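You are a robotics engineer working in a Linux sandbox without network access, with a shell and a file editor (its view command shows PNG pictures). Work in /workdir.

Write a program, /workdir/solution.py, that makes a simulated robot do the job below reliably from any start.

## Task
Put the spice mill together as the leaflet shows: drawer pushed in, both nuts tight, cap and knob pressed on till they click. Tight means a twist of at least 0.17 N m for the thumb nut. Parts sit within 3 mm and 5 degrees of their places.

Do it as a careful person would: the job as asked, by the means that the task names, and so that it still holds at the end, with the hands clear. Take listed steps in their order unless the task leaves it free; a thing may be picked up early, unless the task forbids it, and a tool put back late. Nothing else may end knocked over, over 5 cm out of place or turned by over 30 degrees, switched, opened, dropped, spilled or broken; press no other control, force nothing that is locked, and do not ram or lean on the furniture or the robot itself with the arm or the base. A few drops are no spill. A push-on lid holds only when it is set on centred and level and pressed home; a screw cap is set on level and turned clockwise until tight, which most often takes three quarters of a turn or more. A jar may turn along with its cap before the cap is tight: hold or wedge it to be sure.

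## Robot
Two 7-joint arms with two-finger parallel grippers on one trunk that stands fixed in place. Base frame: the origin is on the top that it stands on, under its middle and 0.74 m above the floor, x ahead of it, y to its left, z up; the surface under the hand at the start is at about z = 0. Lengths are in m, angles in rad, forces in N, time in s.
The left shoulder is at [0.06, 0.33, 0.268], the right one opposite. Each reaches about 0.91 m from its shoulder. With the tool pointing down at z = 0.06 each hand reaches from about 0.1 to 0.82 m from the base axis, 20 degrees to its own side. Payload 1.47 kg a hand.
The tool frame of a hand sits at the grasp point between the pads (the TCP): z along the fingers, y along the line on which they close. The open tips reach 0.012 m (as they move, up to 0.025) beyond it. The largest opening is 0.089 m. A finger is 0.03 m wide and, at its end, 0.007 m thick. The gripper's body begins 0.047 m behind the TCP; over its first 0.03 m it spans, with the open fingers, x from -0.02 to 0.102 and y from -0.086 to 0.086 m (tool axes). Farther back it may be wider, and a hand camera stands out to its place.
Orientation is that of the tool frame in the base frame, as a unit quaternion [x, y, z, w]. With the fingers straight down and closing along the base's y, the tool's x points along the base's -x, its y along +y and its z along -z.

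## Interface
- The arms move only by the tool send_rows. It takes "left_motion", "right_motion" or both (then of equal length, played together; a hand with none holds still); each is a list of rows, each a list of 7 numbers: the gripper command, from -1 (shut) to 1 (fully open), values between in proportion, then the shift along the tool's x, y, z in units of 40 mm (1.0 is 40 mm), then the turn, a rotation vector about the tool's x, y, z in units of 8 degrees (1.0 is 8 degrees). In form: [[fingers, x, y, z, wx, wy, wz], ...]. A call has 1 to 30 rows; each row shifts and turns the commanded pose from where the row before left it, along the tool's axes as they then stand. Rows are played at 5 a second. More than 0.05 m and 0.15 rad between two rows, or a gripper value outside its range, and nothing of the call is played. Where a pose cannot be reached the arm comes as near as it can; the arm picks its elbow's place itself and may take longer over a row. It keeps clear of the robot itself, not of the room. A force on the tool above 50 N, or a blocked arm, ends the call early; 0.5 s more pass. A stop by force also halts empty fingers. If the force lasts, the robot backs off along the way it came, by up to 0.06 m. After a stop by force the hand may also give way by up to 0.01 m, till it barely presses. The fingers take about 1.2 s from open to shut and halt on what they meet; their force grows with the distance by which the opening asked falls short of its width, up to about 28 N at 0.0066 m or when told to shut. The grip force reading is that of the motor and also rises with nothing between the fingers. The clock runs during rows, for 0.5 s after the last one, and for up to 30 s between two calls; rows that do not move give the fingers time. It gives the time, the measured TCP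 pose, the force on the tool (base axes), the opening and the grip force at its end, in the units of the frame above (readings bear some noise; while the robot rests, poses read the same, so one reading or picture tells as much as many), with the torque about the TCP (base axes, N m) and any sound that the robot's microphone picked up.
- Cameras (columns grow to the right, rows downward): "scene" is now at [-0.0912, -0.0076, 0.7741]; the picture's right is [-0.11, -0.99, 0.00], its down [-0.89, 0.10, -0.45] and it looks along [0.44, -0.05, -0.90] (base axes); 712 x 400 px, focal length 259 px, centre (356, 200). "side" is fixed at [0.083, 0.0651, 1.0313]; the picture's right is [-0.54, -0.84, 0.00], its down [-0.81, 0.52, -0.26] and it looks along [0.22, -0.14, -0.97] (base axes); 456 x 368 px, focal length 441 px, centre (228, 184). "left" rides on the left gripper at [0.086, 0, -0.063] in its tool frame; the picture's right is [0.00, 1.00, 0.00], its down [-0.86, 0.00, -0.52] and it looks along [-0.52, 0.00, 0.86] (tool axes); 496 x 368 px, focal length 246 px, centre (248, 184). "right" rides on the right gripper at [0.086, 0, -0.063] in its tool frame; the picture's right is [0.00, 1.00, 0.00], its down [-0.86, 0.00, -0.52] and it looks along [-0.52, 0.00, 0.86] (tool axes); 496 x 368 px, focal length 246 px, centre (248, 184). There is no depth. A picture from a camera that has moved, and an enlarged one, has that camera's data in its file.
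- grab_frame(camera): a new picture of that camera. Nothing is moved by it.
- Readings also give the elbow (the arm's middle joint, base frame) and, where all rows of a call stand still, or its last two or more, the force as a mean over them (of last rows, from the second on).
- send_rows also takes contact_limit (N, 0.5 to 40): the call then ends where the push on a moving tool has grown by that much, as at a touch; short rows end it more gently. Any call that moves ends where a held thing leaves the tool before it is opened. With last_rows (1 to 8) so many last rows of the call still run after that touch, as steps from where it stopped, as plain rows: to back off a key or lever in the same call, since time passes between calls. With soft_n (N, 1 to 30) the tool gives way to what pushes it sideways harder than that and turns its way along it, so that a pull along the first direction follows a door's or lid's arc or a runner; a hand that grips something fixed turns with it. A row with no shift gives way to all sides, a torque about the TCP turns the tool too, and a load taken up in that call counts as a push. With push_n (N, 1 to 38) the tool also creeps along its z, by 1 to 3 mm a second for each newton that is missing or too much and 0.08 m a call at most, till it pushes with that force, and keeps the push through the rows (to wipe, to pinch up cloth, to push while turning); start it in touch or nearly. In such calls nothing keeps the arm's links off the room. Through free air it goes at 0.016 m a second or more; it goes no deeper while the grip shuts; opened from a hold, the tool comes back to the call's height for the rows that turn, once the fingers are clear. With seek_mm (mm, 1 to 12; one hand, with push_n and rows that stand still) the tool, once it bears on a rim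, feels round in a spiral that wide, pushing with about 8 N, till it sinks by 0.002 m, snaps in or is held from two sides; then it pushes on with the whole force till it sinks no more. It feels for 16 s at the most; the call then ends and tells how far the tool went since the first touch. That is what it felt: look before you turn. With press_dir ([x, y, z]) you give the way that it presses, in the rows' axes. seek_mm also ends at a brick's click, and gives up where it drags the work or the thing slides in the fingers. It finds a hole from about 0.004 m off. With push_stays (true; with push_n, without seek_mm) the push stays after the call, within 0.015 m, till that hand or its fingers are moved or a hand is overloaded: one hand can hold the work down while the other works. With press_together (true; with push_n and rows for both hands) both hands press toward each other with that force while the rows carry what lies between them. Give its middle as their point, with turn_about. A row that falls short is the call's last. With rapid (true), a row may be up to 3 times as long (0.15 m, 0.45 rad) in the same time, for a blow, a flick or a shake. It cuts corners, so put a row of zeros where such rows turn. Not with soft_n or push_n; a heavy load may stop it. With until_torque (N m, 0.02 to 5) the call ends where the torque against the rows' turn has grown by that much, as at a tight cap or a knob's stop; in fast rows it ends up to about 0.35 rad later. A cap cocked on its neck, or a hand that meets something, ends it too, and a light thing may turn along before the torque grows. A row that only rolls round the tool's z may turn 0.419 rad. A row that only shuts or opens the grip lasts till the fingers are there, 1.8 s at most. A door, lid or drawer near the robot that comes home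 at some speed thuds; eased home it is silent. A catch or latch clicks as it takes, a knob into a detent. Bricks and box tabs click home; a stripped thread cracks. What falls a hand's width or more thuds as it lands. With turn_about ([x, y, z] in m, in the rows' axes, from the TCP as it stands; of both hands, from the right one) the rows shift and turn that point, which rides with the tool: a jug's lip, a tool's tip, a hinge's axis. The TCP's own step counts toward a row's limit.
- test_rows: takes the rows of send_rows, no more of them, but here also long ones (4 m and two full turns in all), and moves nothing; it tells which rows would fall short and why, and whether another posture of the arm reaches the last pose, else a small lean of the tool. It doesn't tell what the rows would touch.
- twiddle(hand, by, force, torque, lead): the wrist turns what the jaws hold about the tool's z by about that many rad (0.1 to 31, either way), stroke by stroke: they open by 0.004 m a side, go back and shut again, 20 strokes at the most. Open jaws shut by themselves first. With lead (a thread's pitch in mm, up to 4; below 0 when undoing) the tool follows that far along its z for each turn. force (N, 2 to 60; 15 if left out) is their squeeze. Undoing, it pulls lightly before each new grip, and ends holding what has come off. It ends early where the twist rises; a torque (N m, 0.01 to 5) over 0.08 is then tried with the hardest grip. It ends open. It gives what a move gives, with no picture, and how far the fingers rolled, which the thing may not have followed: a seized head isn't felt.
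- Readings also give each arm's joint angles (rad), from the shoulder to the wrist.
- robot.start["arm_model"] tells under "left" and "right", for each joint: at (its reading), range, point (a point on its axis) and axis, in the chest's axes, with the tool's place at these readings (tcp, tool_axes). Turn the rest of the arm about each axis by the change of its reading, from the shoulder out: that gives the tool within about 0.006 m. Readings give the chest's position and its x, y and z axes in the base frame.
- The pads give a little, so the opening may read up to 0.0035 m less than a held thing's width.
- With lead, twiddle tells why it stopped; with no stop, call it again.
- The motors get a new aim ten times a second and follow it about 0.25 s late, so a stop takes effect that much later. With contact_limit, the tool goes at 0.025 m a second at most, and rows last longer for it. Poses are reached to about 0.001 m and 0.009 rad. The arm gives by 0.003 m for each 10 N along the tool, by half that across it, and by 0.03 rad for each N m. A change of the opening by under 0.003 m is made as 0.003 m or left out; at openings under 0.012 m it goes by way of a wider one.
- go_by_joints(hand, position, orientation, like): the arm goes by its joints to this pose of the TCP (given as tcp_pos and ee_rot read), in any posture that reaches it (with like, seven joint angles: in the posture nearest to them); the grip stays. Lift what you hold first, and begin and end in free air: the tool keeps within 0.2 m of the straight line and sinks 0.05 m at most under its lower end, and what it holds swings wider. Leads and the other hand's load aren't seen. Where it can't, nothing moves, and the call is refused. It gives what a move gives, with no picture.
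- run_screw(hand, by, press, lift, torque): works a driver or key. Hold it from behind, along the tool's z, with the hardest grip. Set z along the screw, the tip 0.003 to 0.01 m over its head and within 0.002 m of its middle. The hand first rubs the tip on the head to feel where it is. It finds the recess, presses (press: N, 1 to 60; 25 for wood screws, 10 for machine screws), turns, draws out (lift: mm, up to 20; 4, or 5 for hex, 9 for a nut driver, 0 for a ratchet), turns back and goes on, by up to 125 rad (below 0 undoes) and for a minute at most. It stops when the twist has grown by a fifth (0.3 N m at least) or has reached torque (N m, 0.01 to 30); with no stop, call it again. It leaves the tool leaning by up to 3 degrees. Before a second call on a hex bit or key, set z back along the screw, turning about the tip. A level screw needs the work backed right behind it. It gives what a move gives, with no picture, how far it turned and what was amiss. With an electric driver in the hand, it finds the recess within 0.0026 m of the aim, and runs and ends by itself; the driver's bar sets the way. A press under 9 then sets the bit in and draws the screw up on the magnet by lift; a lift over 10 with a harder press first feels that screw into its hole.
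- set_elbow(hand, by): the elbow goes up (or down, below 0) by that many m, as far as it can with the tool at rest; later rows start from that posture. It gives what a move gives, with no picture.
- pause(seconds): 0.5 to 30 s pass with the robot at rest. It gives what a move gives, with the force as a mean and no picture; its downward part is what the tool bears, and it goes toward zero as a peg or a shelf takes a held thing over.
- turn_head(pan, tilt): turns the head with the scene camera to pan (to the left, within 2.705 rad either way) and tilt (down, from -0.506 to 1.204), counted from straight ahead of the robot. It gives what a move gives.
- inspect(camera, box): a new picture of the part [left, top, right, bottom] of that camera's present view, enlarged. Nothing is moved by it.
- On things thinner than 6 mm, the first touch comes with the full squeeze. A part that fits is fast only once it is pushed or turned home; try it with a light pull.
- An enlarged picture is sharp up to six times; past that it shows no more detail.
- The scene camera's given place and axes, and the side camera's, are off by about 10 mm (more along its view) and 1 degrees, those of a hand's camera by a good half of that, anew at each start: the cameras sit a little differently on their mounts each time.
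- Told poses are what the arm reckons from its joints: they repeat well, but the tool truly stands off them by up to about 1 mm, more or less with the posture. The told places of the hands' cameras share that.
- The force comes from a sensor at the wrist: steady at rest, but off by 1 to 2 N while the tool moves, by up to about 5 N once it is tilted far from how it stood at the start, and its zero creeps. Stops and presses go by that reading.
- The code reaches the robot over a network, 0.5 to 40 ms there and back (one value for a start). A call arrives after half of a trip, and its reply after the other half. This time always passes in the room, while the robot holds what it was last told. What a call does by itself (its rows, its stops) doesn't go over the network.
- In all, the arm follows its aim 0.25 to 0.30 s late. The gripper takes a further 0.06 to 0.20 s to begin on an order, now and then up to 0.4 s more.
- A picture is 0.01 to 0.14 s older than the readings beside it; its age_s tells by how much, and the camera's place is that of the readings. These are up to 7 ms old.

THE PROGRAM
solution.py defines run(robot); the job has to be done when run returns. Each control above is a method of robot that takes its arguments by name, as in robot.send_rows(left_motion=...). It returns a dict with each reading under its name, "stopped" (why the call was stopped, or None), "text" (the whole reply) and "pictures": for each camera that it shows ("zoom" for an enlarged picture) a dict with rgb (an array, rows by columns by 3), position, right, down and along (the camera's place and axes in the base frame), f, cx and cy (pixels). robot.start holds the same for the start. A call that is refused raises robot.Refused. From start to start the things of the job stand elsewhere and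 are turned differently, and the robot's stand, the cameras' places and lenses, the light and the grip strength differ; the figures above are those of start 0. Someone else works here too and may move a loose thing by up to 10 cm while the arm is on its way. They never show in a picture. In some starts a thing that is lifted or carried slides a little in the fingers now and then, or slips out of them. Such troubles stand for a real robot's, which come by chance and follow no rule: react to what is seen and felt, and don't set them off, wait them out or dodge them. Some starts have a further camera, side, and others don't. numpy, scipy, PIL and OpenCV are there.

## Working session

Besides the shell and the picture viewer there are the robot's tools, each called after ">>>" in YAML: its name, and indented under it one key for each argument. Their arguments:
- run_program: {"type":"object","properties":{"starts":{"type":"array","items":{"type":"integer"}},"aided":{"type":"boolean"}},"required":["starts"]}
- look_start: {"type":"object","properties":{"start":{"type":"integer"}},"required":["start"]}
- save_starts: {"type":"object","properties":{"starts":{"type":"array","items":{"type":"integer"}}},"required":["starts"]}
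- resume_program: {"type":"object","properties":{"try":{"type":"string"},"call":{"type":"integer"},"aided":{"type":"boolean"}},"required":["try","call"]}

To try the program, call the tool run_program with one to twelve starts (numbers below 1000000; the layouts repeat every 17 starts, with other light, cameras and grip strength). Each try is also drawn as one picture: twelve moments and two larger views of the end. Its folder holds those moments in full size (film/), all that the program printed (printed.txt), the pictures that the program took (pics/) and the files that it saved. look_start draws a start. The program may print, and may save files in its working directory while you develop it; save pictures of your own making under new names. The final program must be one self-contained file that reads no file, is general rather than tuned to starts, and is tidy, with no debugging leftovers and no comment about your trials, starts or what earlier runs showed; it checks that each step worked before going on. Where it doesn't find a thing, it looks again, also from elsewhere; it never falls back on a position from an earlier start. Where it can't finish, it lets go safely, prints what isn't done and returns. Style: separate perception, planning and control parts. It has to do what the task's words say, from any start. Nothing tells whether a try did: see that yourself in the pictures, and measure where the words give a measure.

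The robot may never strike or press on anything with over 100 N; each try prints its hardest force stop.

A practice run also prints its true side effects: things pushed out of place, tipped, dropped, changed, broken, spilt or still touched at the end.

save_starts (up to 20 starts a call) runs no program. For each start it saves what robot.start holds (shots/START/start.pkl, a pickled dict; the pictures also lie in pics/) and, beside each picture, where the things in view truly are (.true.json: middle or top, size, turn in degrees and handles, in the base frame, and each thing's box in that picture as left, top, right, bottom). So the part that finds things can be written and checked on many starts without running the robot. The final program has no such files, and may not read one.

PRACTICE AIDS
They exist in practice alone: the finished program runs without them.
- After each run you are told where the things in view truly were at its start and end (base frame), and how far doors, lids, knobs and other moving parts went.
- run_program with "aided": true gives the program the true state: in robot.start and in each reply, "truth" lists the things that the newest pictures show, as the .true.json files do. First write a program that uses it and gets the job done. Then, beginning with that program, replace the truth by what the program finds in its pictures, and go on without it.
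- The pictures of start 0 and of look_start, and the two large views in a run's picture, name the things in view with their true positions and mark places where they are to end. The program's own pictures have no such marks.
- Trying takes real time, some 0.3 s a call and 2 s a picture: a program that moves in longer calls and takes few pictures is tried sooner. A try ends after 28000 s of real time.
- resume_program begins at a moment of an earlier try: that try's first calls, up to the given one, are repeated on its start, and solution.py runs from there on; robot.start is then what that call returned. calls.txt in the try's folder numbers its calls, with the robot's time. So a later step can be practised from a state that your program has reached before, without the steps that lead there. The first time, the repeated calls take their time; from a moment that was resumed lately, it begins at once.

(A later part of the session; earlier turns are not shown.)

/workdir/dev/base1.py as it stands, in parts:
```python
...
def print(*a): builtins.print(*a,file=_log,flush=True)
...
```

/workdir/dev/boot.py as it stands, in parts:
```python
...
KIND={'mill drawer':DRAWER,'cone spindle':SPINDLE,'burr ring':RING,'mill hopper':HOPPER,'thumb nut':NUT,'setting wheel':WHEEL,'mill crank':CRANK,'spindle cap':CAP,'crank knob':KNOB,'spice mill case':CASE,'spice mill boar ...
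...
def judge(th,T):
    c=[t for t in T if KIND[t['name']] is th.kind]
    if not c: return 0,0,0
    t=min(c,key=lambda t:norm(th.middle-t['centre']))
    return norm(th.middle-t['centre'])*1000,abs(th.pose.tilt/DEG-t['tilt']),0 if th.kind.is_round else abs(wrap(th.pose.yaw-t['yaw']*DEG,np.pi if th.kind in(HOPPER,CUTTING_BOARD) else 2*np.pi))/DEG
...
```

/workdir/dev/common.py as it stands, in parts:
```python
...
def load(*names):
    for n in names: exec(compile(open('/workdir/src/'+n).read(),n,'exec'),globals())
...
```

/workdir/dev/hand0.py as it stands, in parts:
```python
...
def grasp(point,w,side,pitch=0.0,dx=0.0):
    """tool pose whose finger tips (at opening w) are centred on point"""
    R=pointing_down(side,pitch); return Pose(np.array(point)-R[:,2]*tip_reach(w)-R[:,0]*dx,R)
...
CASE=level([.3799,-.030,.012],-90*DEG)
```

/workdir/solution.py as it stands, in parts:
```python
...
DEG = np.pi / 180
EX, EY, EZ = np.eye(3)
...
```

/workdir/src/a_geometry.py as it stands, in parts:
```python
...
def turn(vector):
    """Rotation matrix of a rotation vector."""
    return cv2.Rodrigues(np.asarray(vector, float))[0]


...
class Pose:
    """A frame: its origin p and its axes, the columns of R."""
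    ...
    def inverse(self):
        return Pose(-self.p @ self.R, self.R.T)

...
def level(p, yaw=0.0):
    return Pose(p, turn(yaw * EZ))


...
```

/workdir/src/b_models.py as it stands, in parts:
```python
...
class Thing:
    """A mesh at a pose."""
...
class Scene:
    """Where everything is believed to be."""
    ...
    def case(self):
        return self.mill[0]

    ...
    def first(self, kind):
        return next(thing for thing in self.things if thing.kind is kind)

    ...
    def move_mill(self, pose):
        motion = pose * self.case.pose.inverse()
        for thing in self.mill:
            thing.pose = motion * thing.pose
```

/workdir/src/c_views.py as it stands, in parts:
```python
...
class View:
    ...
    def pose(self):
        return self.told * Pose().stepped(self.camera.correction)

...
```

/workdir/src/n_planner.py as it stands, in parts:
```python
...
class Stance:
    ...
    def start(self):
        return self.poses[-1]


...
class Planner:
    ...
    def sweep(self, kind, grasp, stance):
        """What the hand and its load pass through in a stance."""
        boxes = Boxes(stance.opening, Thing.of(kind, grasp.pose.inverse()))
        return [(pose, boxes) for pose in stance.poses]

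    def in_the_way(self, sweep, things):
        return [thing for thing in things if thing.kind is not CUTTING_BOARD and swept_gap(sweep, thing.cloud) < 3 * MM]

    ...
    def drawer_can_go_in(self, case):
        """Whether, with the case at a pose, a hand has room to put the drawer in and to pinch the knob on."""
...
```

```bash
cd /workdir; cat src/n_planner.py
```

```text
# ======================================================================================
# Planning: what a hand is to do
# ======================================================================================
SIDES = {"left": 1, "right": -1}
LENS, SIGHT = np.array([86, 0, -63]) * MM, turn(-27 * DEG * EY) @ EZ
DRAWER_SHORT = np.array([0, -40, 1]) * MM
KNOB_STACK = 48 * MM


def looking_at(point, distance, camera_side, pitch):
    R = pointing_down(camera_side, pitch)
    return Pose(point - R @ (LENS + distance * SIGHT), R)


def parked(side):
    return Pose((0.27, 0.5 * SIDES[side], 0.38), pointing_down(0))


def cheapest(options, plan, patience=120, budget=2500):
    """The plan that costs least in all. An option is a cost and the arguments for the planning function."""
    best, least, last = None, np.inf, budget
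    for count, (cost, *arguments) in enumerate(sorted(options, key=lambda option: option[0])):
        if cost >= least or count >= last:
            break
        found = plan(*arguments)
        if found and cost + found.cost < least:
            last = last if best else count + patience
            best, least = found, cost + found.cost
    if best:
        best.cost = least
    return best


class Stance:
    """How an arm brings its tool to a pose: from the last of the offsets of its way, where it has these joints."""

    def __init__(self, side, tool, way, joints, opening=WIDEST, cost=0.0):
        self.side, self.tool, self.way, self.joints = side, tool, way, joints
        self.opening, self.cost = opening, cost

    @property
    def poses(self):
        return [self.tool] + [self.tool.shifted(offset) for offset in self.way]

    @property
    def start(self):
        return self.poses[-1]


class Transfer:
    """A grasp, the stance in which it is taken, and the stance in which the part is let go."""

    def __init__(self, grasp, take, leave):
        self.grasp, self.take, self.leave, self.cost = grasp, take, leave, take.cost + leave.cost


class Planner:
    def __init__(self, chains, scene):
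        self.chains, self.scene = chains, scene
        self.rest_joints = {side: chain.solve(parked(side)) for side, chain in chains.items()}
        resting = {side: chain.body(self.rest_joints[side]) + [empty_hand(WIDEST).body(parked(side))]
                   for side, chain in chains.items()}
        self.arms = {side: resting[other] + [Thing(Mesh(cylinder(72, -80, 75, ROBOT)), Pose(chains[side].points[0]))]
                     for side, other in itertools.permutations(SIDES)}
        self.barred = []

    def rooms(self, things):
        return {side: Room(things + self.arms[side]) for side in SIDES}

    def strain(self, side, p, R):
        """How awkward tool poses are for an arm."""
        out = p[..., :2] - self.chains[side].points[0, :2]
        reach = np.linalg.norm(out, axis=-1)
        return 4 * (reach - 0.42) ** 2 + 0.1 * (1 - dots(out, R[..., :2, 0]) / reach) + 2.2 * (1 + R[..., 2, 2])

    def reach(self, side, tool, way, room):
        """The stance for a tool pose and its way, if the arm can take it."""
        if any(side == other and norm(tool.step_to(pose) * np.repeat([1, 0.06], 3)) < 0.025 for other, pose in self.barred):
            return None
        chain = self.chains[side]
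        joints, cost = chain.solve(tool), 0.0
        for offset in [0 * EZ, *way]:
            joints = joints if joints is None else chain.follow(tool.shifted(offset), joints)
            if joints is None or room.for_arm(chain, joints) < 0:
                return None
            cost = max(cost, 0.15 * abs(joints[4]) + 3 * max(0, 0.4 - abs(joints[5])) + max(0, joints[3] - 2.75) * 3)
        return Stance(side, tool, way, joints, cost=cost)

    def stance(self, side, tool, way, width, room, gripped=(), spares=(16 * MM, 8 * MM)):
        """The stance in which the fingers open and shut on something of a width, if there is room for it."""
        shut = room.for_hand(tool, empty_hand(width))
        if shut < 0:
            return None
        gaps = {}
        for opening in (min(width + spare, WIDEST) for spare in spares):
            gap, boxes = shut, empty_hand(opening)
            for pose in (tool.shifted(offset) for offset in [0 * EZ, *way]):
                if gap >= 0:
                    gap = min([gap, room.for_hand(pose, boxes)] + [boxes.gap(pose, thing.cloud) for thing in gripped])
            gaps[opening] = gap
            if gap > 3 * MM:
                break
        opening = max(gaps, key=gaps.get)
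        stance = self.reach(side, tool, way, room) if gaps[opening] >= 0 else None
        if stance:
            stance.opening = opening
            stance.cost += 1.5 * max(0, 1 - gaps[opening] / (7 * MM)) ** 2
        return stance

    def transfer(self, thing, leaving):
        """The best way to take a thing such that leaving(side, grasp) finds a stance to let it go in."""
        places, turns, widths, costs, families = grasp_table(thing.kind)
        p, R = thing.pose(places), thing.pose.R @ turns
        low = p[:, 2] + R[:, 2, 2] * tip_reach(widths) - abs(R[:, 2, 0]) * 15.6 * MM - abs(R[:, 2, 1]) * widths / 2
        likely = np.flatnonzero((R[:, 2, 2] < -0.38) & (abs(R[:, 2, 1]) < 0.5) & (low > thing.cloud[:, 2].min() - BOARD_TOP))
        rooms, leaves = self.rooms(self.scene.without(thing)), {}

        def plan(side, k):
            grasp = Grasp(Pose(places[k], turns[k]), widths[k], (side, families[k]))
            if leaves.get(grasp.family, True) is None:
                return None
            if empty_hand(grasp.width + 3 * MM).gap(grasp.pose, thing.mesh.cloud) < 0:
                leaves[grasp.family] = None
                return None
            tool = thing.pose * grasp.pose
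            up = unit(EZ - tool.R[2, 1] * tool.R[:, 1])
            take = self.stance(side, tool, [up * 0.015, up * 0.04, up * 0.075], grasp.width, rooms[side], [thing])
            if take and grasp.family not in leaves:
                leaves[grasp.family] = leaving(side, grasp)
            return take and leaves[grasp.family] and Transfer(grasp, take, leaves[grasp.family])

        costs = costs[likely] + (R[likely, 2, 1] / 0.25) ** 2
        return cheapest([(cost, side, k) for side in SIDES for cost, k in
                         zip(costs + self.strain(side, p[likely], R[likely]), likely)], plan, 400, 20000)

    def seating(self, seat, side, grasp, room):
        """The stance in which a held part is let go at its seat."""
        case = self.scene.case.pose
        place, way = seat.place, seat.way
        if seat.kind is DRAWER:
            place, way = place + DRAWER_SHORT, way - DRAWER_SHORT
        if seat.kind is NUT and (grasp.pose.R[2, 2] > -0.999 or norm(grasp.pose.p[:2]) > 3 * MM):
            return None
        way = [case.R @ way * share for share in (0.25, 0.5, 1)] + [case.R @ way + 0.04 * EZ]

        def plan(tool):
            stance = self.stance(side, tool, way, grasp.width, room, spares=(12 * MM, 8 * MM))
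            if stance and seat.kind is NUT:
                stance.cost += 1 - 0.15 * self.free_roll(side, tool, stance.joints, stance.opening, room, 1)
            return stance

        tools = [case * level(place, yaw) * grasp.pose for yaw in seat.yaws]
        return cheapest([(self.strain(side, tool.p, tool.R), tool) for tool in tools if tool.R[2, 2] < 0.1], plan)

    def free_roll(self, side, tool, joints, opening, room, sense):
        """How far the upright tool can roll about its own axis."""
        most = 2.75 - sense * joints[6]
        for angle in np.arange(0.2, most, 0.2):
            if room.for_hand(tool.turned(sense * angle * tool.R[:, 2]), empty_hand(opening)) < 0:
                return angle - 0.2
        return max(most, 0)

    def seat_rooms(self):
        """The rooms at the mill, once whatever lies loose in the way is cleared."""
        return self.rooms(self.scene.fixed + self.scene.mill)

    def mounting(self, thing, seat):
        rooms = self.seat_rooms()
        return self.transfer(thing, lambda side, grasp: self.seating(seat, side, grasp, rooms[side]))

    def sweep(self, kind, grasp, stance):
        """What the hand and its load pass through in a stance."""
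        boxes = Boxes(stance.opening, Thing.of(kind, grasp.pose.inverse()))
        return [(pose, boxes) for pose in stance.poses]

    def in_the_way(self, sweep, things):
        return [thing for thing in things if thing.kind is not CUTTING_BOARD and swept_gap(sweep, thing.cloud) < 3 * MM]

    def free_spots(self, thing, sweep):
        """Level places where a thing can lie clear of all else and of a sweep, each with its cost."""
        others, radius = self.scene.without(thing), np.linalg.norm((thing.mesh.points - thing.mesh.middle)[:, :2], axis=1).max()
        radius = max(radius, np.ptp(thing.mesh.points[:, 2]) / 2)
        spots = np.array([(x, y, 0) for x in np.arange(0.13, 0.55, 0.015) for y in np.arange(-0.45, 0.45, 0.015)])
        heights = ground(spots[:, None] + [heading(a) * (radius + 8 * MM) for a in np.arange(8) * np.pi / 4], others)
        spots[:, 2] = heights[:, 0]
        points = Room(others).points
        gaps = cKDTree(points[points[:, 2] < 0.13, :2]).query(spots[:, :2])[0] - radius
        costs = (2 * np.maximum(0, 1 - gaps / 0.06) ** 2 + np.linalg.norm(spots - thing.middle, axis=1)
                 + 0.5 * (spots[:, 2] < BOARD_TOP))
        shape = np.array([heading(a) * r * (radius + 0.012) + z * EZ for a in np.arange(8) * np.pi / 4
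                          for r in (0.5, 1) for z in np.linspace(0.005, 2 * radius, 3)])
        found = []
        for k in np.argsort(costs):
            if (np.ptp(heights[k]) == 0 and gaps[k] > 0.012 and all(norm(spots[k] - spot) > 0.028 for _, spot in found)
                    and swept_gap(sweep, spots[k] + shape) > 0):
                found.append((costs[k], spots[k]))
                if len(found) == 24:
                    break
        return found

    def setting_down(self, kind, side, grasp, upright, spots, room):
        """The stance in which a held part is set down on one of the spots, upright or else on its side."""
        def askew(pitch):
            tilt = Pose(R=pointing_down(0, pitch) @ grasp.pose.R.T).tilt
            return tilt / safe_tilt(kind) if upright else abs(tilt - (97 if kind is SPINDLE else 90) * DEG) / (12 * DEG)

        options = []
        for pitch in np.arange(-30, 61, 5) * DEG:
            part = Thing.of(kind, Pose(R=pointing_down(0, pitch)) * grasp.pose.inverse())
            tool = Pose(-np.r_[part.middle[:2], part.cloud[:, 2].min()], pointing_down(0, pitch))
            if askew(pitch) <= 1 and tool(empty_hand(grasp.width).corners)[..., 2].min() > 0.6 * MM:
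                tools = [(cost, level(spot, yaw) * tool) for cost, spot in spots for yaw in np.arange(12) * 30 * DEG]
                options += [(cost + askew(pitch) ** 2 + self.strain(side, pose.p, pose.R), pose) for cost, pose in tools]
        way = [0.015 * EZ, 0.04 * EZ, 0.075 * EZ]
        return cheapest(options, lambda tool: self.stance(side, tool, way, grasp.width, room), 10, 150)

    def shifting(self, thing, upright, sweep):
        """A transfer that leaves the thing on a free spot."""
        spots, rooms = self.free_spots(thing, sweep), self.rooms(self.scene.without(thing))
        return self.transfer(thing, lambda side, grasp: self.setting_down(thing.kind, side, grasp, upright, spots, rooms[side]))

    def pushing(self):
        """The stance in which shut fingers have pushed the drawer home by its knob."""
        case, rooms = self.scene.case.pose, self.rooms(self.scene.without(self.scene.first(DRAWER)))
        tips = case(SEATS[0].place + np.array([0, -30.3 - 15.6, 7]) * MM)
        back = case.R @ (DRAWER_SHORT * EY - 0.01 * EY)
        tools = [Pose(tips + tip_reach(0) * EZ, pointing_down(case.yaw + turned)) for turned in (np.pi / 2, -np.pi / 2)]
        return cheapest([(self.strain(side, tool.p, tool.R), side, tool) for side in SIDES for tool in tools],
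                        lambda side, tool: self.stance(side, tool, [back, back + 0.08 * EZ], 0, rooms[side], spares=[0]))

    def gripping(self, point, width, yaws, gripped, spares=(16 * MM, 8 * MM)):
        """The stance of an upright tool whose tips shut about a point, with the camera toward one of the yaws."""
        rooms = self.rooms(self.scene.without(*gripped))
        tools = [Pose(point + tip_reach(width) * EZ, pointing_down(yaw)) for yaw in yaws]
        return cheapest([(self.strain(side, tool.p, tool.R), side, tool) for side in SIDES for tool in tools],
                        lambda side, tool: self.stance(side, tool, [0.02 * EZ, 0.06 * EZ], width, rooms[side], (), spares))

    def pinching(self, crank, knob):
        """The stance of a level tool with one finger under the crank's end and the other over the knob."""
        rooms, options = self.rooms(self.scene.without(crank, knob)), []
        for side, angle, sense in itertools.product(SIDES, np.arange(-90, 91, 15) * DEG, (1, -1)):
            y, z = sense * crank.pose.R[:, 2], -crank.pose.R @ heading(angle)
            middle = crank.pose([CRANK_PIN[0], 0, KNOB_STACK / 2]) - z * (tip_reach(KNOB_STACK) - 13 * MM)
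            options.append((0.3 * angle ** 2, side, Pose(middle, np.c_[cross(y, z), y, z])))

        def plan(side, tool):
            way = [-tool.R[:, 2] * 0.025, -tool.R[:, 2] * 0.055, -tool.R[:, 2] * 0.055 + 0.09 * EZ]
            return self.stance(side, tool, way, KNOB_STACK, rooms[side], [crank, knob], [18 * MM])

        return cheapest(options, plan)

    def drawer_can_go_in(self, case):
        """Whether, with the case at a pose, a hand has room to put the drawer in and to pinch the knob on."""
        trial = copy.copy(self)
        trial.scene = copy.copy(self.scene)
        trial.scene.mill, trial.scene.loose, trial.barred = [Thing.of(CASE, case)], [], []
        rooms = trial.seat_rooms()
        grasps = [Grasp(Pose((0, 0.014, 0.013 + tip_reach(0.08)), pointing_down(s * np.pi / 2)), 0.08) for s in (1, -1)]
        stances = [(grasp, trial.seating(SEATS[0], side, grasp, rooms[side])) for side in SIDES for grasp in grasps]
        return (any(stance and not self.in_the_way(self.sweep(DRAWER, grasp, stance), self.scene.fixed)
                    for grasp, stance in stances)
                and trial.pinching(*(Thing.of(seat.kind, case * Pose(seat.place)) for seat in (SEATS[-3], SEATS[-1]))))

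    def turning_case(self):
        """The stance in which the case is gripped to turn its front to the robot, and the sweep of that turn."""
        case, rooms = self.scene.case, self.rooms(self.scene.fixed)
        inward = unit((self.scene.first(CUTTING_BOARD).pose.p - case.pose.p) * EX)

        def plan(side, grasp, shift, angle):
            moved = case.pose.shifted(shift)
            path = [case.pose] + [moved.turned(angle * share * EZ) for share in np.linspace(0, 1, 19)]
            tools = [pose * grasp.pose for pose in path]
            boxes = Boxes(grasp.width, Thing.of(CASE, grasp.pose.inverse()))
            sweep = [(tool, boxes) for tool in tools]
            if self.in_the_way(sweep, self.scene.fixed):
                return None
            stance = self.reach(side, tools[0], [0.02 * EZ, 0.07 * EZ], rooms[side])
            joints = stance and stance.joints
            for tool in tools:
                joints = joints if joints is None else self.chains[side].follow(tool, joints, swivel=0.0, margin=0.25)
            if joints is None or not self.drawer_can_go_in(path[-1]):
                return None
            stance.opening, stance.grasp, stance.sweep = grasp.width + 9 * MM, grasp, sweep
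            return stance

        grasps = [Grasp(Pose((0, edge * 0.037, 0.067 + tip_reach(0.043)), pointing_down(camera)), 0.043)
                  for edge in (1, -1) for camera in (0, np.pi)]
        facing = wrap(-np.pi / 2 - case.pose.yaw)
        shifts = [inward * x + EY * y for x in (0, 0.015, 0.03, 0.045) for y in (0, 0.02, -0.02)]
        return cheapest([(10 * norm(shift) + 0.1 * abs(angle + off) + abs(off), side, grasp, shift, angle + off)
                         for side in SIDES for grasp in grasps for shift in shifts for off in (0, 0.5, -0.5)
                         for angle in (facing, facing - np.sign(facing) * 2 * np.pi) if abs(angle) < 4], plan, 8)

    def viewpoint(self, thing, earlier, sides=SIDES, load=None):
        """A stance from which a hand's camera sees a thing well, and from elsewhere than the earlier eyes."""
        others, rooms = self.scene.without(thing), self.rooms(self.scene.things)
        boxes, middle = Boxes(WIDEST, load), thing.middle
        points = thing.pose(thing.mesh.surface(30)[0])
        options = []
        for side, yaw, pitch, far in itertools.product(sides, np.arange(16) * np.pi / 8, (-12, 5, 22), (0, 0.07)):
            tool = looking_at(middle, max(0.19, 2.8 * thing.mesh.radius) + far, yaw, pitch * DEG)
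            alike = max((unit(tool(LENS) - middle) @ unit(eye - middle) for eye in earlier), default=0)
            options.append((self.strain(side, tool.p, tool.R) + 5 * far + 0.01 * pitch + 0.12 + 3 * max(alike, 0) ** 4, side, tool))

        def plan(side, tool):
            stance = self.reach(side, tool, [], rooms[side]) if rooms[side].for_hand(tool, boxes) > 15 * MM else None
            if stance:
                stance.cost += 4 * (met_behind(tool(LENS), points, others)[0] < -2 * MM).mean()
            return stance

        return cheapest(options, plan, 30)

    def route(self, side, joints, boxes, stance):
        """How far to rise here and over the stance for the joints to go straight between; the joints there."""
        chain, room = self.chains[side], Room(self.scene.things + self.arms[side])
        rises = (0, 0.04, 0.08, 0.14, 0.2)
        here, there = ({rise: chain.follow(chain.forward(q)[0].raised(rise), q, margin=0.03) for rise in rises}
                       for q in (joints, stance.joints))

        def is_free(a, b):
            steps = int(max(np.abs(b - a)[:4].max() / 0.03, np.abs(b - a).max() / 0.12)) + 2
            for share in np.linspace(0, 1, steps)[1:-1]:
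                q = a + (b - a) * share
                needed = min(15 * MM, 3 * MM * min(share, 1 - share) * steps)
                if room.for_hand(chain.forward(q)[0], boxes) < needed or room.for_arm(chain, q) < 0:
                    return False
            return True

        for up, down in sorted(itertools.product(rises, rises), key=sum):
            if here[up] is not None and there[down] is not None and is_free(here[up], there[down]):
                return up, down, there[down]
        return None
```

```bash
cd /workdir; cat dev/common.py dev/vis.py dev/boot.py dev/surv.py dev/hand0.py par.sh dev/par.sh 2>/dev/null; cat dev/e11.py
```

```text
import sys, json, pickle, glob, time, os
import numpy as np, cv2
from scipy.spatial.transform import Rotation
np.set_printoptions(precision=3,suppress=True,linewidth=170)
def load(*names):
    for n in names: exec(compile(open('/workdir/src/'+n).read(),n,'exec'),globals())
def pic(path):
    d=json.load(open(path.replace('.png','.json')))
    d={k:(np.array(v) if isinstance(v,list) else v) for k,v in d.items()}
    d['rgb']=cv2.imread(path)[:,:,::-1].copy(); return d
def sheet(ims,out,cols=3,w=520):
    ims=[cv2.resize(i,(w,int(i.shape[0]*w/i.shape[1])),interpolation=cv2.INTER_AREA if i.shape[1]>w else cv2.INTER_CUBIC) for i in ims]
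    h=max(i.shape[0] for i in ims); rows=(len(ims)+cols-1)//cols
    M=np.zeros((rows*h,cols*w,3),np.uint8)
    for k,i in enumerate(ims): M[(k//cols)*h:(k//cols)*h+i.shape[0],(k%cols)*w:(k%cols+1)*w]=i
    cv2.imwrite(out,M[:,:,::-1])
def ds(l): return pickle.load(open(glob.glob(f'/workdir/runs/02[34]_start{34+l}/data.pkl')[0],'rb'))
def mos(z): return np.vstack([np.hstack([t['rgb'] for t in row]) for row in z])
import os
os.environ['OPENBLAS_NUM_THREADS']='1'
import common
common.load(*sorted(f for f in os.listdir('/workdir/src') if f[0] in '0abcdefklmn' and f.endswith('.py')))
from common import *
cv2.setNumThreads(1)
def views(l):
    D,T=ds(l); cams={'scene':Camera(.01,.017),'left':Camera(.005,.01),'right':Camera(.005,.01)}; V=[]
    for t,s,p,o,z in D:
        body=[] if p is None else [Thing(finger_mesh(o),Pose(*p))]
        v=View.of(cams[s],z if isinstance(z,list) else [[z]],body); v.tag=t; v.side=s; V.append(v)
    return cams,V,T
def draw(v,things,k=1,gamma=.7,count=700,col=(255,0,255)):
    im=cv2.resize((255*np.clip(v.rgb.astype(np.float32)/255.,0,1)**gamma).astype(np.uint8),None,fx=k,fy=k,interpolation=cv2.INTER_CUBIC)
    for t in things:
        P=t.mesh.outline(t.pose.local(v.pose.p),count)[0]; P=t.pose(P)
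        if len(P)==0: continue
        P=P[v.meets(P,[o for o in things if o is not t])[0]>-.0015]
        for p in np.clip(v.project(P),-9999,9999): cv2.circle(im,(int(((p[0]+.5)*k-.5)*16),int(((p[1]+.5)*k-.5)*16)),14,col,-1,cv2.LINE_AA,4)
    return im
def tru(T,name): return [t for t in T if name in t['name']]
FLAT=lambda s,a: [s,s,1e-4,5e-4,5e-4,a]
"""full un-aided boot: fixtures + calibration, on the data set"""
from dims import *
st=pickle.load(open('/workdir/shots/0/start.pkl','rb')); CH={s:Chain(st['arm_model'][s],Pose([0,0,.268])) for s in('left','right')}
STAT=[Thing(mast_mesh(),Pose())]+[Thing(pedestal_mesh(),Pose([.06,y,0])) for y in(.33,-.33)]
KIND={'mill drawer':DRAWER,'cone spindle':SPINDLE,'burr ring':RING,'mill hopper':HOPPER,'thumb nut':NUT,'setting wheel':WHEEL,'mill crank':CRANK,'spindle cap':CAP,'crank knob':KNOB,'spice mill case':CASE,'spice mill board':CUTTING_BOARD,'spice mill leaflet':LEAFLET}
def bodies(l,V):
    for v,(t,s,p,o,z) in zip(V,ds(l)[0]):
        P={k:Pose([.30,g*.46,.38],pointing_down(0)) for k,g in(('left',1),('right',-1))}
        if p is not None: P[s]=Pose(*p)
        if t in('head','survey'): v.body=v.body+[x for k in P for x in CH[k].body(CH[k].solve(P[k]))[:5]]
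def judge(th,T):
    c=[t for t in T if KIND[t['name']] is th.kind]
    if not c: return 0,0,0
    t=min(c,key=lambda t:norm(th.middle-t['centre']))
    return norm(th.middle-t['centre'])*1000,abs(th.pose.tilt/DEG-t['tilt']),0 if th.kind.is_round else abs(wrap(th.pose.yaw-t['yaw']*DEG,np.pi if th.kind in(HOPPER,CUTTING_BOARD) else 2*np.pi))/DEG
def boot(l,show=False):
    t0=time.time(); cams,V,T=views(l); bodies(l,V); things=list(STAT); txt=f'{l:2d}'
    head=V[0]; hands=[v for v in V if v.tag=='survey']; wide=[head]+hands; close=[v for v in V if v.tag=='case']
    board=find_level(CUTTING_BOARD,hands,things); balance_colours(wide,board,STAT); things.append(board)
    fing={'left':[],'right':[]}; hc=[cams['left'],cams['right']]
    for v in V:
        if v.tag=='fingers':
            f=v.body[0]; f.kind=Kind('fingers',f.mesh,(0,0,0),15); fing[v.side].append((f,v)); v.body=[]
    txt+=' f'+str(np.round([calibrate_on_fingers(cams[s],fing[s]) for s in fing],2))
    case=find_level(CASE,hands,things); board=find_level(CUTTING_BOARD,hands,STAT+[case],[board.middle]); things=STAT+[board,case]
    adjust([(case,close+hands,level_doubt(.01,.05),.6*MM),(board,hands,level_doubt(.01,.05),.6*MM)],things,.008,hc)
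    face_case(case,close,things[:-1])
    aim_camera(head,[case,board],STAT)
    adjust([(t,[head],[3e-4]*3+[1e-3]*3,.3*MM) for t in(case,board)],things,.006,[cams['scene']])
    rest,leaf=find_surroundings(board,wide,things); things+=[rest,leaf]
    txt+=' | case %.1f %.1f board %.1f leaf %.0f %.0f'%(*judge(case,T)[::2],judge(board,T)[0],*judge(leaf,T)[::2])
    txt+=' ag '+str(np.round([agreement(case,close,things)[0],agreement(case,[head],things)[0],agreement(board,[head],things)[0],*[agreement(t,wide,things,t.kind.radius/40)[0] for t in things[3:]]],2))
    print(txt,round(time.time()-t0),flush=True)
    pickle.dump(({k:(c.correction,c.cast) for k,c in cams.items()},[(t.kind.name,t.pose.p,t.pose.R) for t in things[3:]]),open(f'boot/{l}.pkl','wb'))
    if show: sheet([draw(head,things[3:])[:,450:1700]],'/workdir/pics/m.png',1,1300)
def booted(l):
    cams,V,T=views(l); bodies(l,V); c,p=pickle.load(open(f'/workdir/dev/boot/{l}.pkl','rb')); K={k.name:k for k in(CUTTING_BOARD,CASE,REST,LEAFLET)}
    for k in c: cams[k].correction,cams[k].cast=c[k]
    return cams,V,T,STAT+[Thing.of(K[n],Pose(a,b)) for n,a,b in p]
if __name__=='__main__':
    for l in map(int,sys.argv[1:]): boot(l,len(sys.argv)==2)
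from boot import *
def run(l,pic=False):
    t0=time.time(); cams,V,T,things=booted(l); wide=[v for v in V if v.tag in('head','survey')]; txt=f'{l:2d}'
    for kind in SEARCH_ORDER[:7]+SEARCH_ORDER[6:]:
        t1=time.time(); th=find_part(kind,wide,things)
        if not th: txt+=f' {kind.name[-4:]}:NONE'; continue
        e=judge(th,T); a=agreement(th,wide,things)[0]; bad=e[0]>3.5 or e[1]>8 or e[2]>4
        txt+=f' {kind.name[-4:]}:'+'/'.join(map(str,th.merit))+f',{a*100:.0f}'+(f'[BAD {e[0]:.0f} {e[1]:.0f} {e[2]:.0f}]' if bad else '')+(f'({time.time()-t1:.0f}s)' if time.time()-t1>4 else ''); things.append(th)
    print(txt,round(time.time()-t0),flush=True)
    pickle.dump([(t.kind.name,t.pose.p,t.pose.R) for t in things[3:]],open(f'boot/s{l}.pkl','wb'))
    if pic: sheet([draw(wide[0],things[3:])[:,450:1700],*[draw(v,things[3:]) for v in wide[1:]]],'/workdir/pics/m.png',2,1000)
if __name__=='__main__':
    for l in map(int,sys.argv[1:]): run(l,len(sys.argv)==2)
import builtins, pickle, time
_log=open("log.txt","w")
def log(*a): builtins.print(*a,file=_log,flush=True)
np.set_printoptions(precision=2,suppress=True,linewidth=200)
WIDEST=0.0887
class Hand:
    def __init__(s,robot,side):
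        s.robot,s.side=robot,side
        s.chain=Chain(pickle.load(open('/workdir/shots/0/start.pkl','rb'))['arm_model'][side],Pose([0,0,0.268]))
        s.read(robot.start); s.aim=s.pose; s.g=-1.0 if s.gf>8 else 2*s.op/WIDEST-1; s.g=min(1,s.g); s.ref=s.pose
    def read(s,r):
        s.r=r; k=s.side
        if 'heard' in r.get('text',''): log('   HEARD',repr(r.get('heard')),r['time'])
        s.pose=Pose(r[k+'_tcp_pos'],Rotation.from_quat(r[k+'_ee_rot']).as_matrix()); s.F=np.array(r[k+'_force']); s.M=np.array(r[k+'_moment'])
        s.op=r[k+'_opening']; s.q=np.array(r[k+'_joint angles']); s.gf=r[k+'_grip_force']; return r
    def rep(s,tag,ref=None):
        if ref is not None: s.ref=ref
        e=s.ref.step_to(s.pose)
        known=('left_','right_','chest','head','time','text','pictures','stopped','truth','left ','right ')
        extra=[l for l in s.r['text'].split('\n') if not l.startswith(known) and l.strip()]
        log(s.side[0],tag,'e',np.round(e[:3]*1000,1),np.round(e[3:]/DEG,1),'F',s.F,'M',s.M,'op',round(s.op*1000,1),s.gf,'t',s.r['time'],(s.r['stopped'] or '')[:60],'|'.join(extra)[:260])
    def rows(s,target,step=0.045,astep=0.14):
        d=s.aim.step_to(target); n=max(1,int(np.ceil(max(norm(d[:3])/step,norm(d[3:])/astep))))
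        P=[s.aim.toward(target,k/n) for k in range(n+1)]
        return [[float(x) for x in (s.g,*(a.local(b.p)/0.04),*(turn_vector(a.R.T@b.R)/(8*DEG)))] for a,b in zip(P,P[1:])]
    def send(s,rows,**k): return s.read(s.robot.send_rows(**{s.side+'_motion':rows},**k))
    def move(s,target,tag=None,step=0.045,astep=0.14,still=0,**k):
        rows=s.rows(target,step,astep)+[[s.g,0,0,0,0,0,0]]*still
        for i in range(0,len(rows),30):
            r=s.send(rows[i:i+30],**k)
            if r['stopped']: break
        s.aim=s.pose if r['stopped'] or 'push_n' in k or 'soft_n' in k else target
        if tag: s.rep(tag)
        return r
    def go(s,target):
        q=s.chain.solve(target); assert q is not None,target.p
        s.read(s.robot.go_by_joints(hand=s.side,position=[float(x) for x in target.p],orientation=[float(x) for x in Rotation.from_matrix(target.R).as_quat()],like=[float(x) for x in q])); s.aim=target
    def grip(s,w,tag=None):
        s.g=float(np.clip(2*w/WIDEST-1,-1,1)); s.send([[s.g,0,0,0,0,0,0]]*1)
        if w==0: s.send([[s.g,0,0,0,0,0,0]]*2)
        if tag: s.rep(tag)
    def weigh(s,tag): s.read(s.robot.pause(seconds=1)); s.rep(tag)
    def shot(s,P,half):
        C=s.pose([0.086,0,-0.063]); d=(np.array(P)-C)@s.pose.R; z=d@[-0.5165,0,0.8563]; f=245.9
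        u=248+f*d[1]/z; v=184+f*(d@[-0.8563,0,-0.5165])/z; h=f*half/z
        box=[int(np.clip(u-h*1.35,0,490)),int(np.clip(v-h,0,360)),int(np.clip(u+h*1.35,5,496)),int(np.clip(v+h,5,368))]
        r=s.robot.inspect(camera=s.side,box=box); return r
def truth(robot,*names):
    r=robot.grab_frame(camera='scene')
    for t in r.get('truth',[]):
        if any(n in t['name'] for n in names): log('   TRUE',{k:v for k,v in t.items() if k not in('box','size')})
def grasp(point,w,side,pitch=0.0,dx=0.0):
    """tool pose whose finger tips (at opening w) are centred on point"""
    R=pointing_down(side,pitch); return Pose(np.array(point)-R[:,2]*tip_reach(w)-R[:,0]*dx,R)
def pick(H,part,G,w,tag,extra=0.016,high=0.3):
    T=part*G; H.go(Pose([*T.p[:2],high],T.R)); H.grip(min(WIDEST,w+extra)); H.go(T.raised(0.08)); H.weigh('empty'); H.move(T.raised(0.02)); H.ref=T; H.move(T,'at '+tag,contact_limit=4)
    H.grip(0,'shut'); H.move(T.raised(0.08)); H.weigh('lifted'); H.move(Pose([*T.p[:2],high],T.R))
CASE=level([.3799,-.030,.012],-90*DEG)
#!/bin/bash
# par.sh script [args]: all 17 layouts on two CPUs
cd /workdir/dev; (python3 $1 0 1 2 3 4 5 6 7 8 > a.txt 2>&1 & python3 $1 9 10 11 12 13 14 15 16 > b.txt 2>&1; wait); cat a.txt b.txt
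def run(robot):
    H={s:Hand(robot,s) for s in('left','right')}; D=[]; T={}
    def note(r):
        for t in r.get('truth',[]): T[(t['name'],round(t['centre'][0],2),round(t['centre'][1],2))]=t
    note(robot.start); case=[t for t in T.values() if 'case' in t['name']][0]['centre']
    park={s:Pose([.30,g*.46,.38],pointing_down(0)) for s,g in(('left',1),('right',-1))}
    for s in H: H[s].go(park[s])
    robot.turn_head(pan=0,tilt=1.12)
    def tiles(cam,xs,ys,w,h):
        out=[]
        for y in ys:
            row=[]
            for x in xs: r=robot.inspect(camera=cam,box=[x,y,x+w,y+h]); note(r); row.append(r['pictures']['zoom'])
            out.append(row)
        return out
    D.append(('head','scene',None,None,tiles('scene',(89,267,445),(100,200,),178,100)))
    for s,g in(('left',1),('right',-1)):
        h=H[s]; h.go(Pose([.40,g*.2,.38],pointing_down(0,8*DEG))); D.append(('survey',s,h.pose,h.op,tiles(s,(0,248),(0,184),248,184)))
        out=azimuth(np.array(case)-h.chain.points[0]); c=np.array([*case[:2],.07])
        for az,pitch in((0,-10),(100,25),(110,-12),(0,28),(-100,25),(-110,-12)):
            Rm=pointing_down(out+az*DEG,pitch*DEG); P=Pose(c-Rm@[-0.5165,0,0.8563]*.33-Rm@[.086,0,-.063],Rm)
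            try: h.go(P)
            except (AssertionError,robot.Refused) as e: log('skip',s,az,pitch,str(e)[:100]); continue
            D.append(('case',s,h.pose,h.op,h.shot(c,.105)['pictures']['zoom']))
        h.go(Pose([case[0]-.03,case[1]+g*.2,.24],pointing_down(g*90*DEG,0)))
        for w,box in((WIDEST,[100,170,396,368]),(.03,[148,170,348,318])):
            h.grip(w); D.append(('fingers',s,h.pose,h.op,robot.inspect(camera=s,box=box)['pictures']['zoom']))
        h.grip(WIDEST)
        h.go(Pose([.27,g*.08,.3],pointing_down(g*40*DEG,-20*DEG))); D.append(('mast',s,h.pose,h.op,robot.grab_frame(camera=s)['pictures'][s]))
        h.go(park[s])
    pickle.dump(([(t,s,None if p is None else (p.p,p.R),o,z) for t,s,p,o,z in D],list(T.values())),open('data.pkl','wb'))
```

View /workdir/start0/pics/000_scene.png

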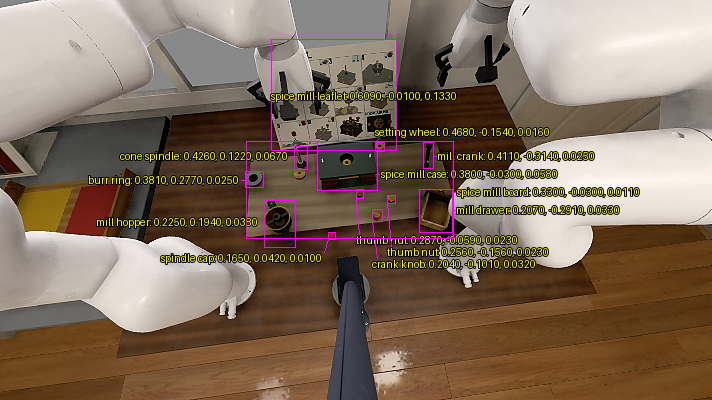

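```bash
cd /workdir; cat dev/dims.py | head -20; ls dev/boot shots | head -60; python3 - <<'E'
import pickle
st=pickle.load(open('/workdir/shots/0/start.pkl','rb'))
print(st.keys()); print(st['pictures'].keys(), st['pictures']['left'].keys())
print(st['truth'] if 'truth' in st else None)
E
cat runs/024_start43/calls.txt | head -20
```

```text
from vis import *
import inspect
def defaults(f): return {k:float(p.default) for k,p in inspect.signature(f).parameters.items() if isinstance(p.default,(int,float))}
def fitdims(groups,dims,free,cams=(),sched=((.5,4),(.25,4),(.25,3),(.25,3),(.25,3),(.25,2),(.25,2)),sig=1.5):
    """groups: (builder, thing, views, doubt6, shake, others)"""
    nd=len(free); N=nd+6*len(groups)+6*len(cams); d0=dict(dims); p0=[g[1].pose for g in groups]
    for px,reach in sched:
        H=np.zeros((N,N)); b=np.zeros(N); cache={}
        for gi,(bf,th,vs,doubt,shake,others) in enumerate(groups):
            if bf not in cache:
                m=bf(**dims); own=defaults(bf); cache[bf]=(m,[(bf(**{**dims,k:dims[k]+.01}).points-m.points)/.01 if k in own else 0*m.points for k in free])
            m,dm=cache[bf]; th.mesh=m; o=nd+6*gi
            for v0 in vs:
                v=v0.around(th.pose(m.corners),.006,px*MM)
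                if v is None: continue
                P,T,L=m.outline(th.pose.local(v.pose.p),400); e,sh=m.last; X=th.pose(P); ok=v.shows(X,others)
                if ok.sum()<3: continue
                X,T,L,e,sh=X[ok],T[ok]@th.pose.R.T,L[ok],e[ok],sh[ok]; off,st,g=v.nearest_edges(X,T,reach)
                sp=max(.35*reach,.2*MM/v.pixel_at(th.middle)); w=st*L/.006/(1+(off/sp)**2)**2/sp**2
                J=np.c_[np.array([dots((d[m.edges[e,0]]*(1-sh[:,None])+d[m.edges[e,1]]*sh[:,None])@th.pose.R.T,g) for d in dm]).T.reshape(len(X),nd),g,cross(X-th.pose.p,g)]
dev/boot:
0.pkl
1.pkl
10.pkl
11.pkl
12.pkl
13.pkl
14.pkl
15.pkl
16.pkl
2.pkl
3.pkl
4.pkl
5.pkl
6.pkl
7.pkl
8.pkl
9.pkl
s0.pkl
s1.pkl
s10.pkl
s11.pkl
s12.pkl
s13.pkl
s14.pkl
s15.pkl
s16.pkl
s2.pkl
s3.pkl
s4.pkl
s5.pkl
s6.pkl
s7.pkl
s8.pkl
s9.pkl

shots:
0
1
10
11
12
13
14
15
16
2
3
4
5
6
7
8
9
dict_keys(['stopped', 'text', 'time', 'left_tcp_pos', 'left_ee_rot', 'left_force', 'left_moment', 'left_opening', 'left_grip_force', 'left_joint angles', 'left_elbow', 'right_tcp_pos', 'right_ee_rot', 'right_force', 'right_moment', 'right_opening', 'right_grip_force', 'right_joint angles', 'right_elbow', 'chest position', 'chest axes', 'head pan, tilt', 'pictures', 'arm_model'])
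dict_keys(['scene', 'right', 'left', 'side']) dict_keys(['position', 'right', 'down', 'along', 'f', 'cx', 'cy', 'age_s', 'rgb'])
None
1 2.9 s go_by_joints
2 5.9 s go_by_joints
3 6.9 s turn_head
4 7.0 s inspect
5 7.0 s inspect
6 7.0 s inspect
7 7.0 s inspect
8 7.0 s inspect
9 7.0 s inspect
10 8.9 s go_by_joints
11 9.0 s inspect
12 9.0 s inspect
13 9.0 s inspect
14 9.0 s inspect
15 11.7 s go_by_joints
16 11.7 s inspect
17 14.7 s go_by_joints
18 14.7 s inspect
19 17.0 s go_by_joints
20 17.0 s inspect
```

```bash
cd /workdir/dev; cat > plan.py <<'E'
from boot import *
K={k.name:k for k in KIND.values()}; K['rest']=REST
def scene_of(l):
    sc=Scene()
    for n,p,R in pickle.load(open(f'/workdir/dev/boot/s{l}.pkl','rb')):
        t=Thing.of(K[n],Pose(p,R)); (sc.mill if t.kind is CASE else sc.loose if t.kind.tips else sc.fixed).append(t)
    T=ds(l)[1]
    for t in sc.loose:
        if judge(t,T)[0]>8:
            c=[x for x in T if KIND[x['name']] is t.kind][0]; print('  fix',t.kind.name,c['centre'],c['tilt'])
            t.pose=Pose(R=turn(c['tilt']*DEG*EX)); t.pose.p=np.array(c['centre'])-t.pose.R@t.mesh.middle
    return sc
def desc(tr):
    a,b=tr.take,tr.leave
    return f"{a.side[0]} w{tr.grasp.width*1000:.0f} take(t{180-a.tool.tilt/DEG:.0f} az{a.tool.yaw/DEG:.0f} o{a.opening*1000:.0f}) leave(t{180-b.tool.tilt/DEG:.0f} az{b.tool.yaw/DEG:.0f} o{b.opening*1000:.0f}) c{tr.cost:.1f}"
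def run(l):
    sc=scene_of(l); P=Planner(CH,sc); t00=time.time(); print('== layout',l,'case',sc.case.pose.p[:2],round(sc.case.pose.yaw/DEG))
    def timed(tag,f,*a):
        t0=time.time(); r=f(*a); dt=time.time()-t0
        if V or not r or dt>2 or tag[0]!='m' or (isinstance(r,Transfer) and r.cost>2): print('  ',tag,desc(r) if isinstance(r,Transfer) else (r and 'ok'),f'{dt:.1f}s',flush=True)
        return r
    def do(t,tr): t.pose=tr.leave.tool*tr.grasp.pose.inverse()
    def clear(sweep,keep=None):
        for b in P.in_the_way(sweep,[t for t in sc.loose if t is not keep]):
            tr=timed('clear '+b.kind.name,P.shifting,b,True,sweep) or timed('clear lying '+b.kind.name,P.shifting,b,False,sweep)
            if tr: do(b,tr)
    if not P.drawer_can_go_in(sc.case.pose):
        st=timed('turn',P.turning_case)
        if not st: return
        clear(st.sweep); sc.move_mill(st.sweep[-1][0]*st.grasp.pose.inverse()); print('   case now',sc.case.pose.p[:2],round(sc.case.pose.yaw/DEG),st.side)
    for seat in SEATS:
        t=next(x for x in sc.loose if x.kind is seat.kind); n=seat.kind.name
        for k in range(4):
            tr=timed('mount '+n,P.mounting,t,seat)
            if tr:
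                clear(P.sweep(t.kind,tr.grasp,tr.leave),t); break
            tr=timed('upright '+n+f' {t.pose.tilt/DEG:.0f}',P.shifting,t,True,[]) or timed('lying '+n,P.shifting,t,False,[])
            if not tr: break
            do(t,tr)
        sc.loose.remove(t); t.pose=sc.case.pose*level(seat.place); sc.mill.append(t)
        if seat.kind is DRAWER: timed('mpush',P.pushing)
    timed('mpinch',P.pinching,sc.first(CRANK),sc.first(KNOB)); print('   total',round(time.time()-t00))
V=len(sys.argv)==2
if __name__=='__main__':
    for l in map(int,sys.argv[1:]): run(l)
E
timeout 500 python3 plan.py 0
```

```text
== layout 0 case [ 0.379 -0.03 ] -90
   mount drawer l w80 take(t15 az-27 o89) leave(t15 az180 o89) c2.9 6.6s
   clear thumb nut l w23 take(t1 az-178 o39) leave(t0 az-60 o39) c1.1 8.0s
   mpush ok 0.0s
   mount spindle l w10 take(t0 az-54 o26) leave(t0 az-45 o22) c0.2 0.4s
   mount burr ring l w55 take(t29 az-13 o71) leave(t30 az-120 o63) c2.9 25.9s
   mount hopper r w23 take(t0 az114 o31) leave(t0 az-0 o35) c1.0 4.4s
   mount thumb nut l w23 take(t0 az-85 o39) leave(t0 az-135 o35) c0.8 11.1s
   mount thumb nut l w23 take(t0 az-75 o39) leave(t0 az-120 o35) c0.8 11.6s
   mount setting wheel r w33 take(t15 az157 o41) leave(t15 az45 o45) c1.8 1.3s
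   mount crank r w22 take(t0 az-21 o38) leave(t0 az90 o34) c1.9 0.4s
   mount cap r w20 take(t0 az4 o36) leave(t90 az-22 o32) c4.3 2.7s
   mount knob l w30 take(t0 az-78 o46) leave(t0 az-60 o42) c0.5 0.5s
   mpinch ok 0.7s
   total 75
```

```bash
cd /workdir/dev; python3 -m cProfile -o p.prof plan.py 0 >/dev/null; python3 -c "
import pstats; pstats.Stats('p.prof').sort_stats('cumtime').print_stats(28)" | cut -c1-130 | tail -32
```

```text
   ncalls  tottime  percall  cumtime  percall filename:lineno(function)
    408/1    0.004    0.000   78.175   78.175 {built-in method builtins.exec}
        1    0.000    0.000   78.175   78.175 plan.py:1(<module>)
        1    0.001    0.001   77.642   77.642 plan.py:16(run)
       13    0.001    0.000   76.493    5.884 plan.py:18(timed)
       11    0.136    0.012   75.319    6.847 n_planner.py:110(transfer)
   483/18    0.083    0.000   74.907    4.162 n_planner.py:19(cheapest)
    21253    0.127    0.000   72.996    0.003 n_planner.py:118(plan)
       10    0.003    0.000   67.965    6.797 n_planner.py:167(mounting)
    13782    0.185    0.000   60.594    0.004 n_planner.py:89(stance)
    30351    0.241    0.000   55.663    0.002 l_room.py:46(for_hand)
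    42132   18.400    0.000   55.199    0.001 l_room.py:19(gap)
      502    0.030    0.000   39.119    0.078 n_planner.py:136(seating)
      498    0.010    0.000   38.997    0.078 n_planner.py:169(<lambda>)
     7955    0.024    0.000   38.760    0.005 n_planner.py:146(plan)
   727372   19.011    0.000   19.011    0.000 {method 'reduce' of 'numpy.ufunc' objects}
    42132    0.082    0.000   17.656    0.000 {method 'all' of 'numpy.ndarray' objects}
     2239    0.072    0.000   13.196    0.006 n_planner.py:76(reach)
    42132   13.087    0.000   13.098    0.000 a_geometry.py:81(local)
      426    0.048    0.000    9.956    0.023 n_planner.py:155(free_roll)
     9400    1.450    0.000    8.850    0.001 k_kinematics.py:41(follow)
       10    0.000    0.000    7.649    0.765 plan.py:23(clear)
        1    0.000    0.000    7.637    7.637 n_planner.py:217(shifting)
     2241    0.087    0.000    6.557    0.003 k_kinematics.py:59(solve)
    42132    0.599    0.000    5.257    0.000 {built-in method _functools.reduce}
       13    0.008    0.001    4.890    0.376 n_planner.py:220(<lambda>)
       13    0.081    0.006    4.883    0.376 n_planner.py:201(setting_down)
   168528    3.895    0.000    4.658    0.000 l_room.py:24(<genexpr>)
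```

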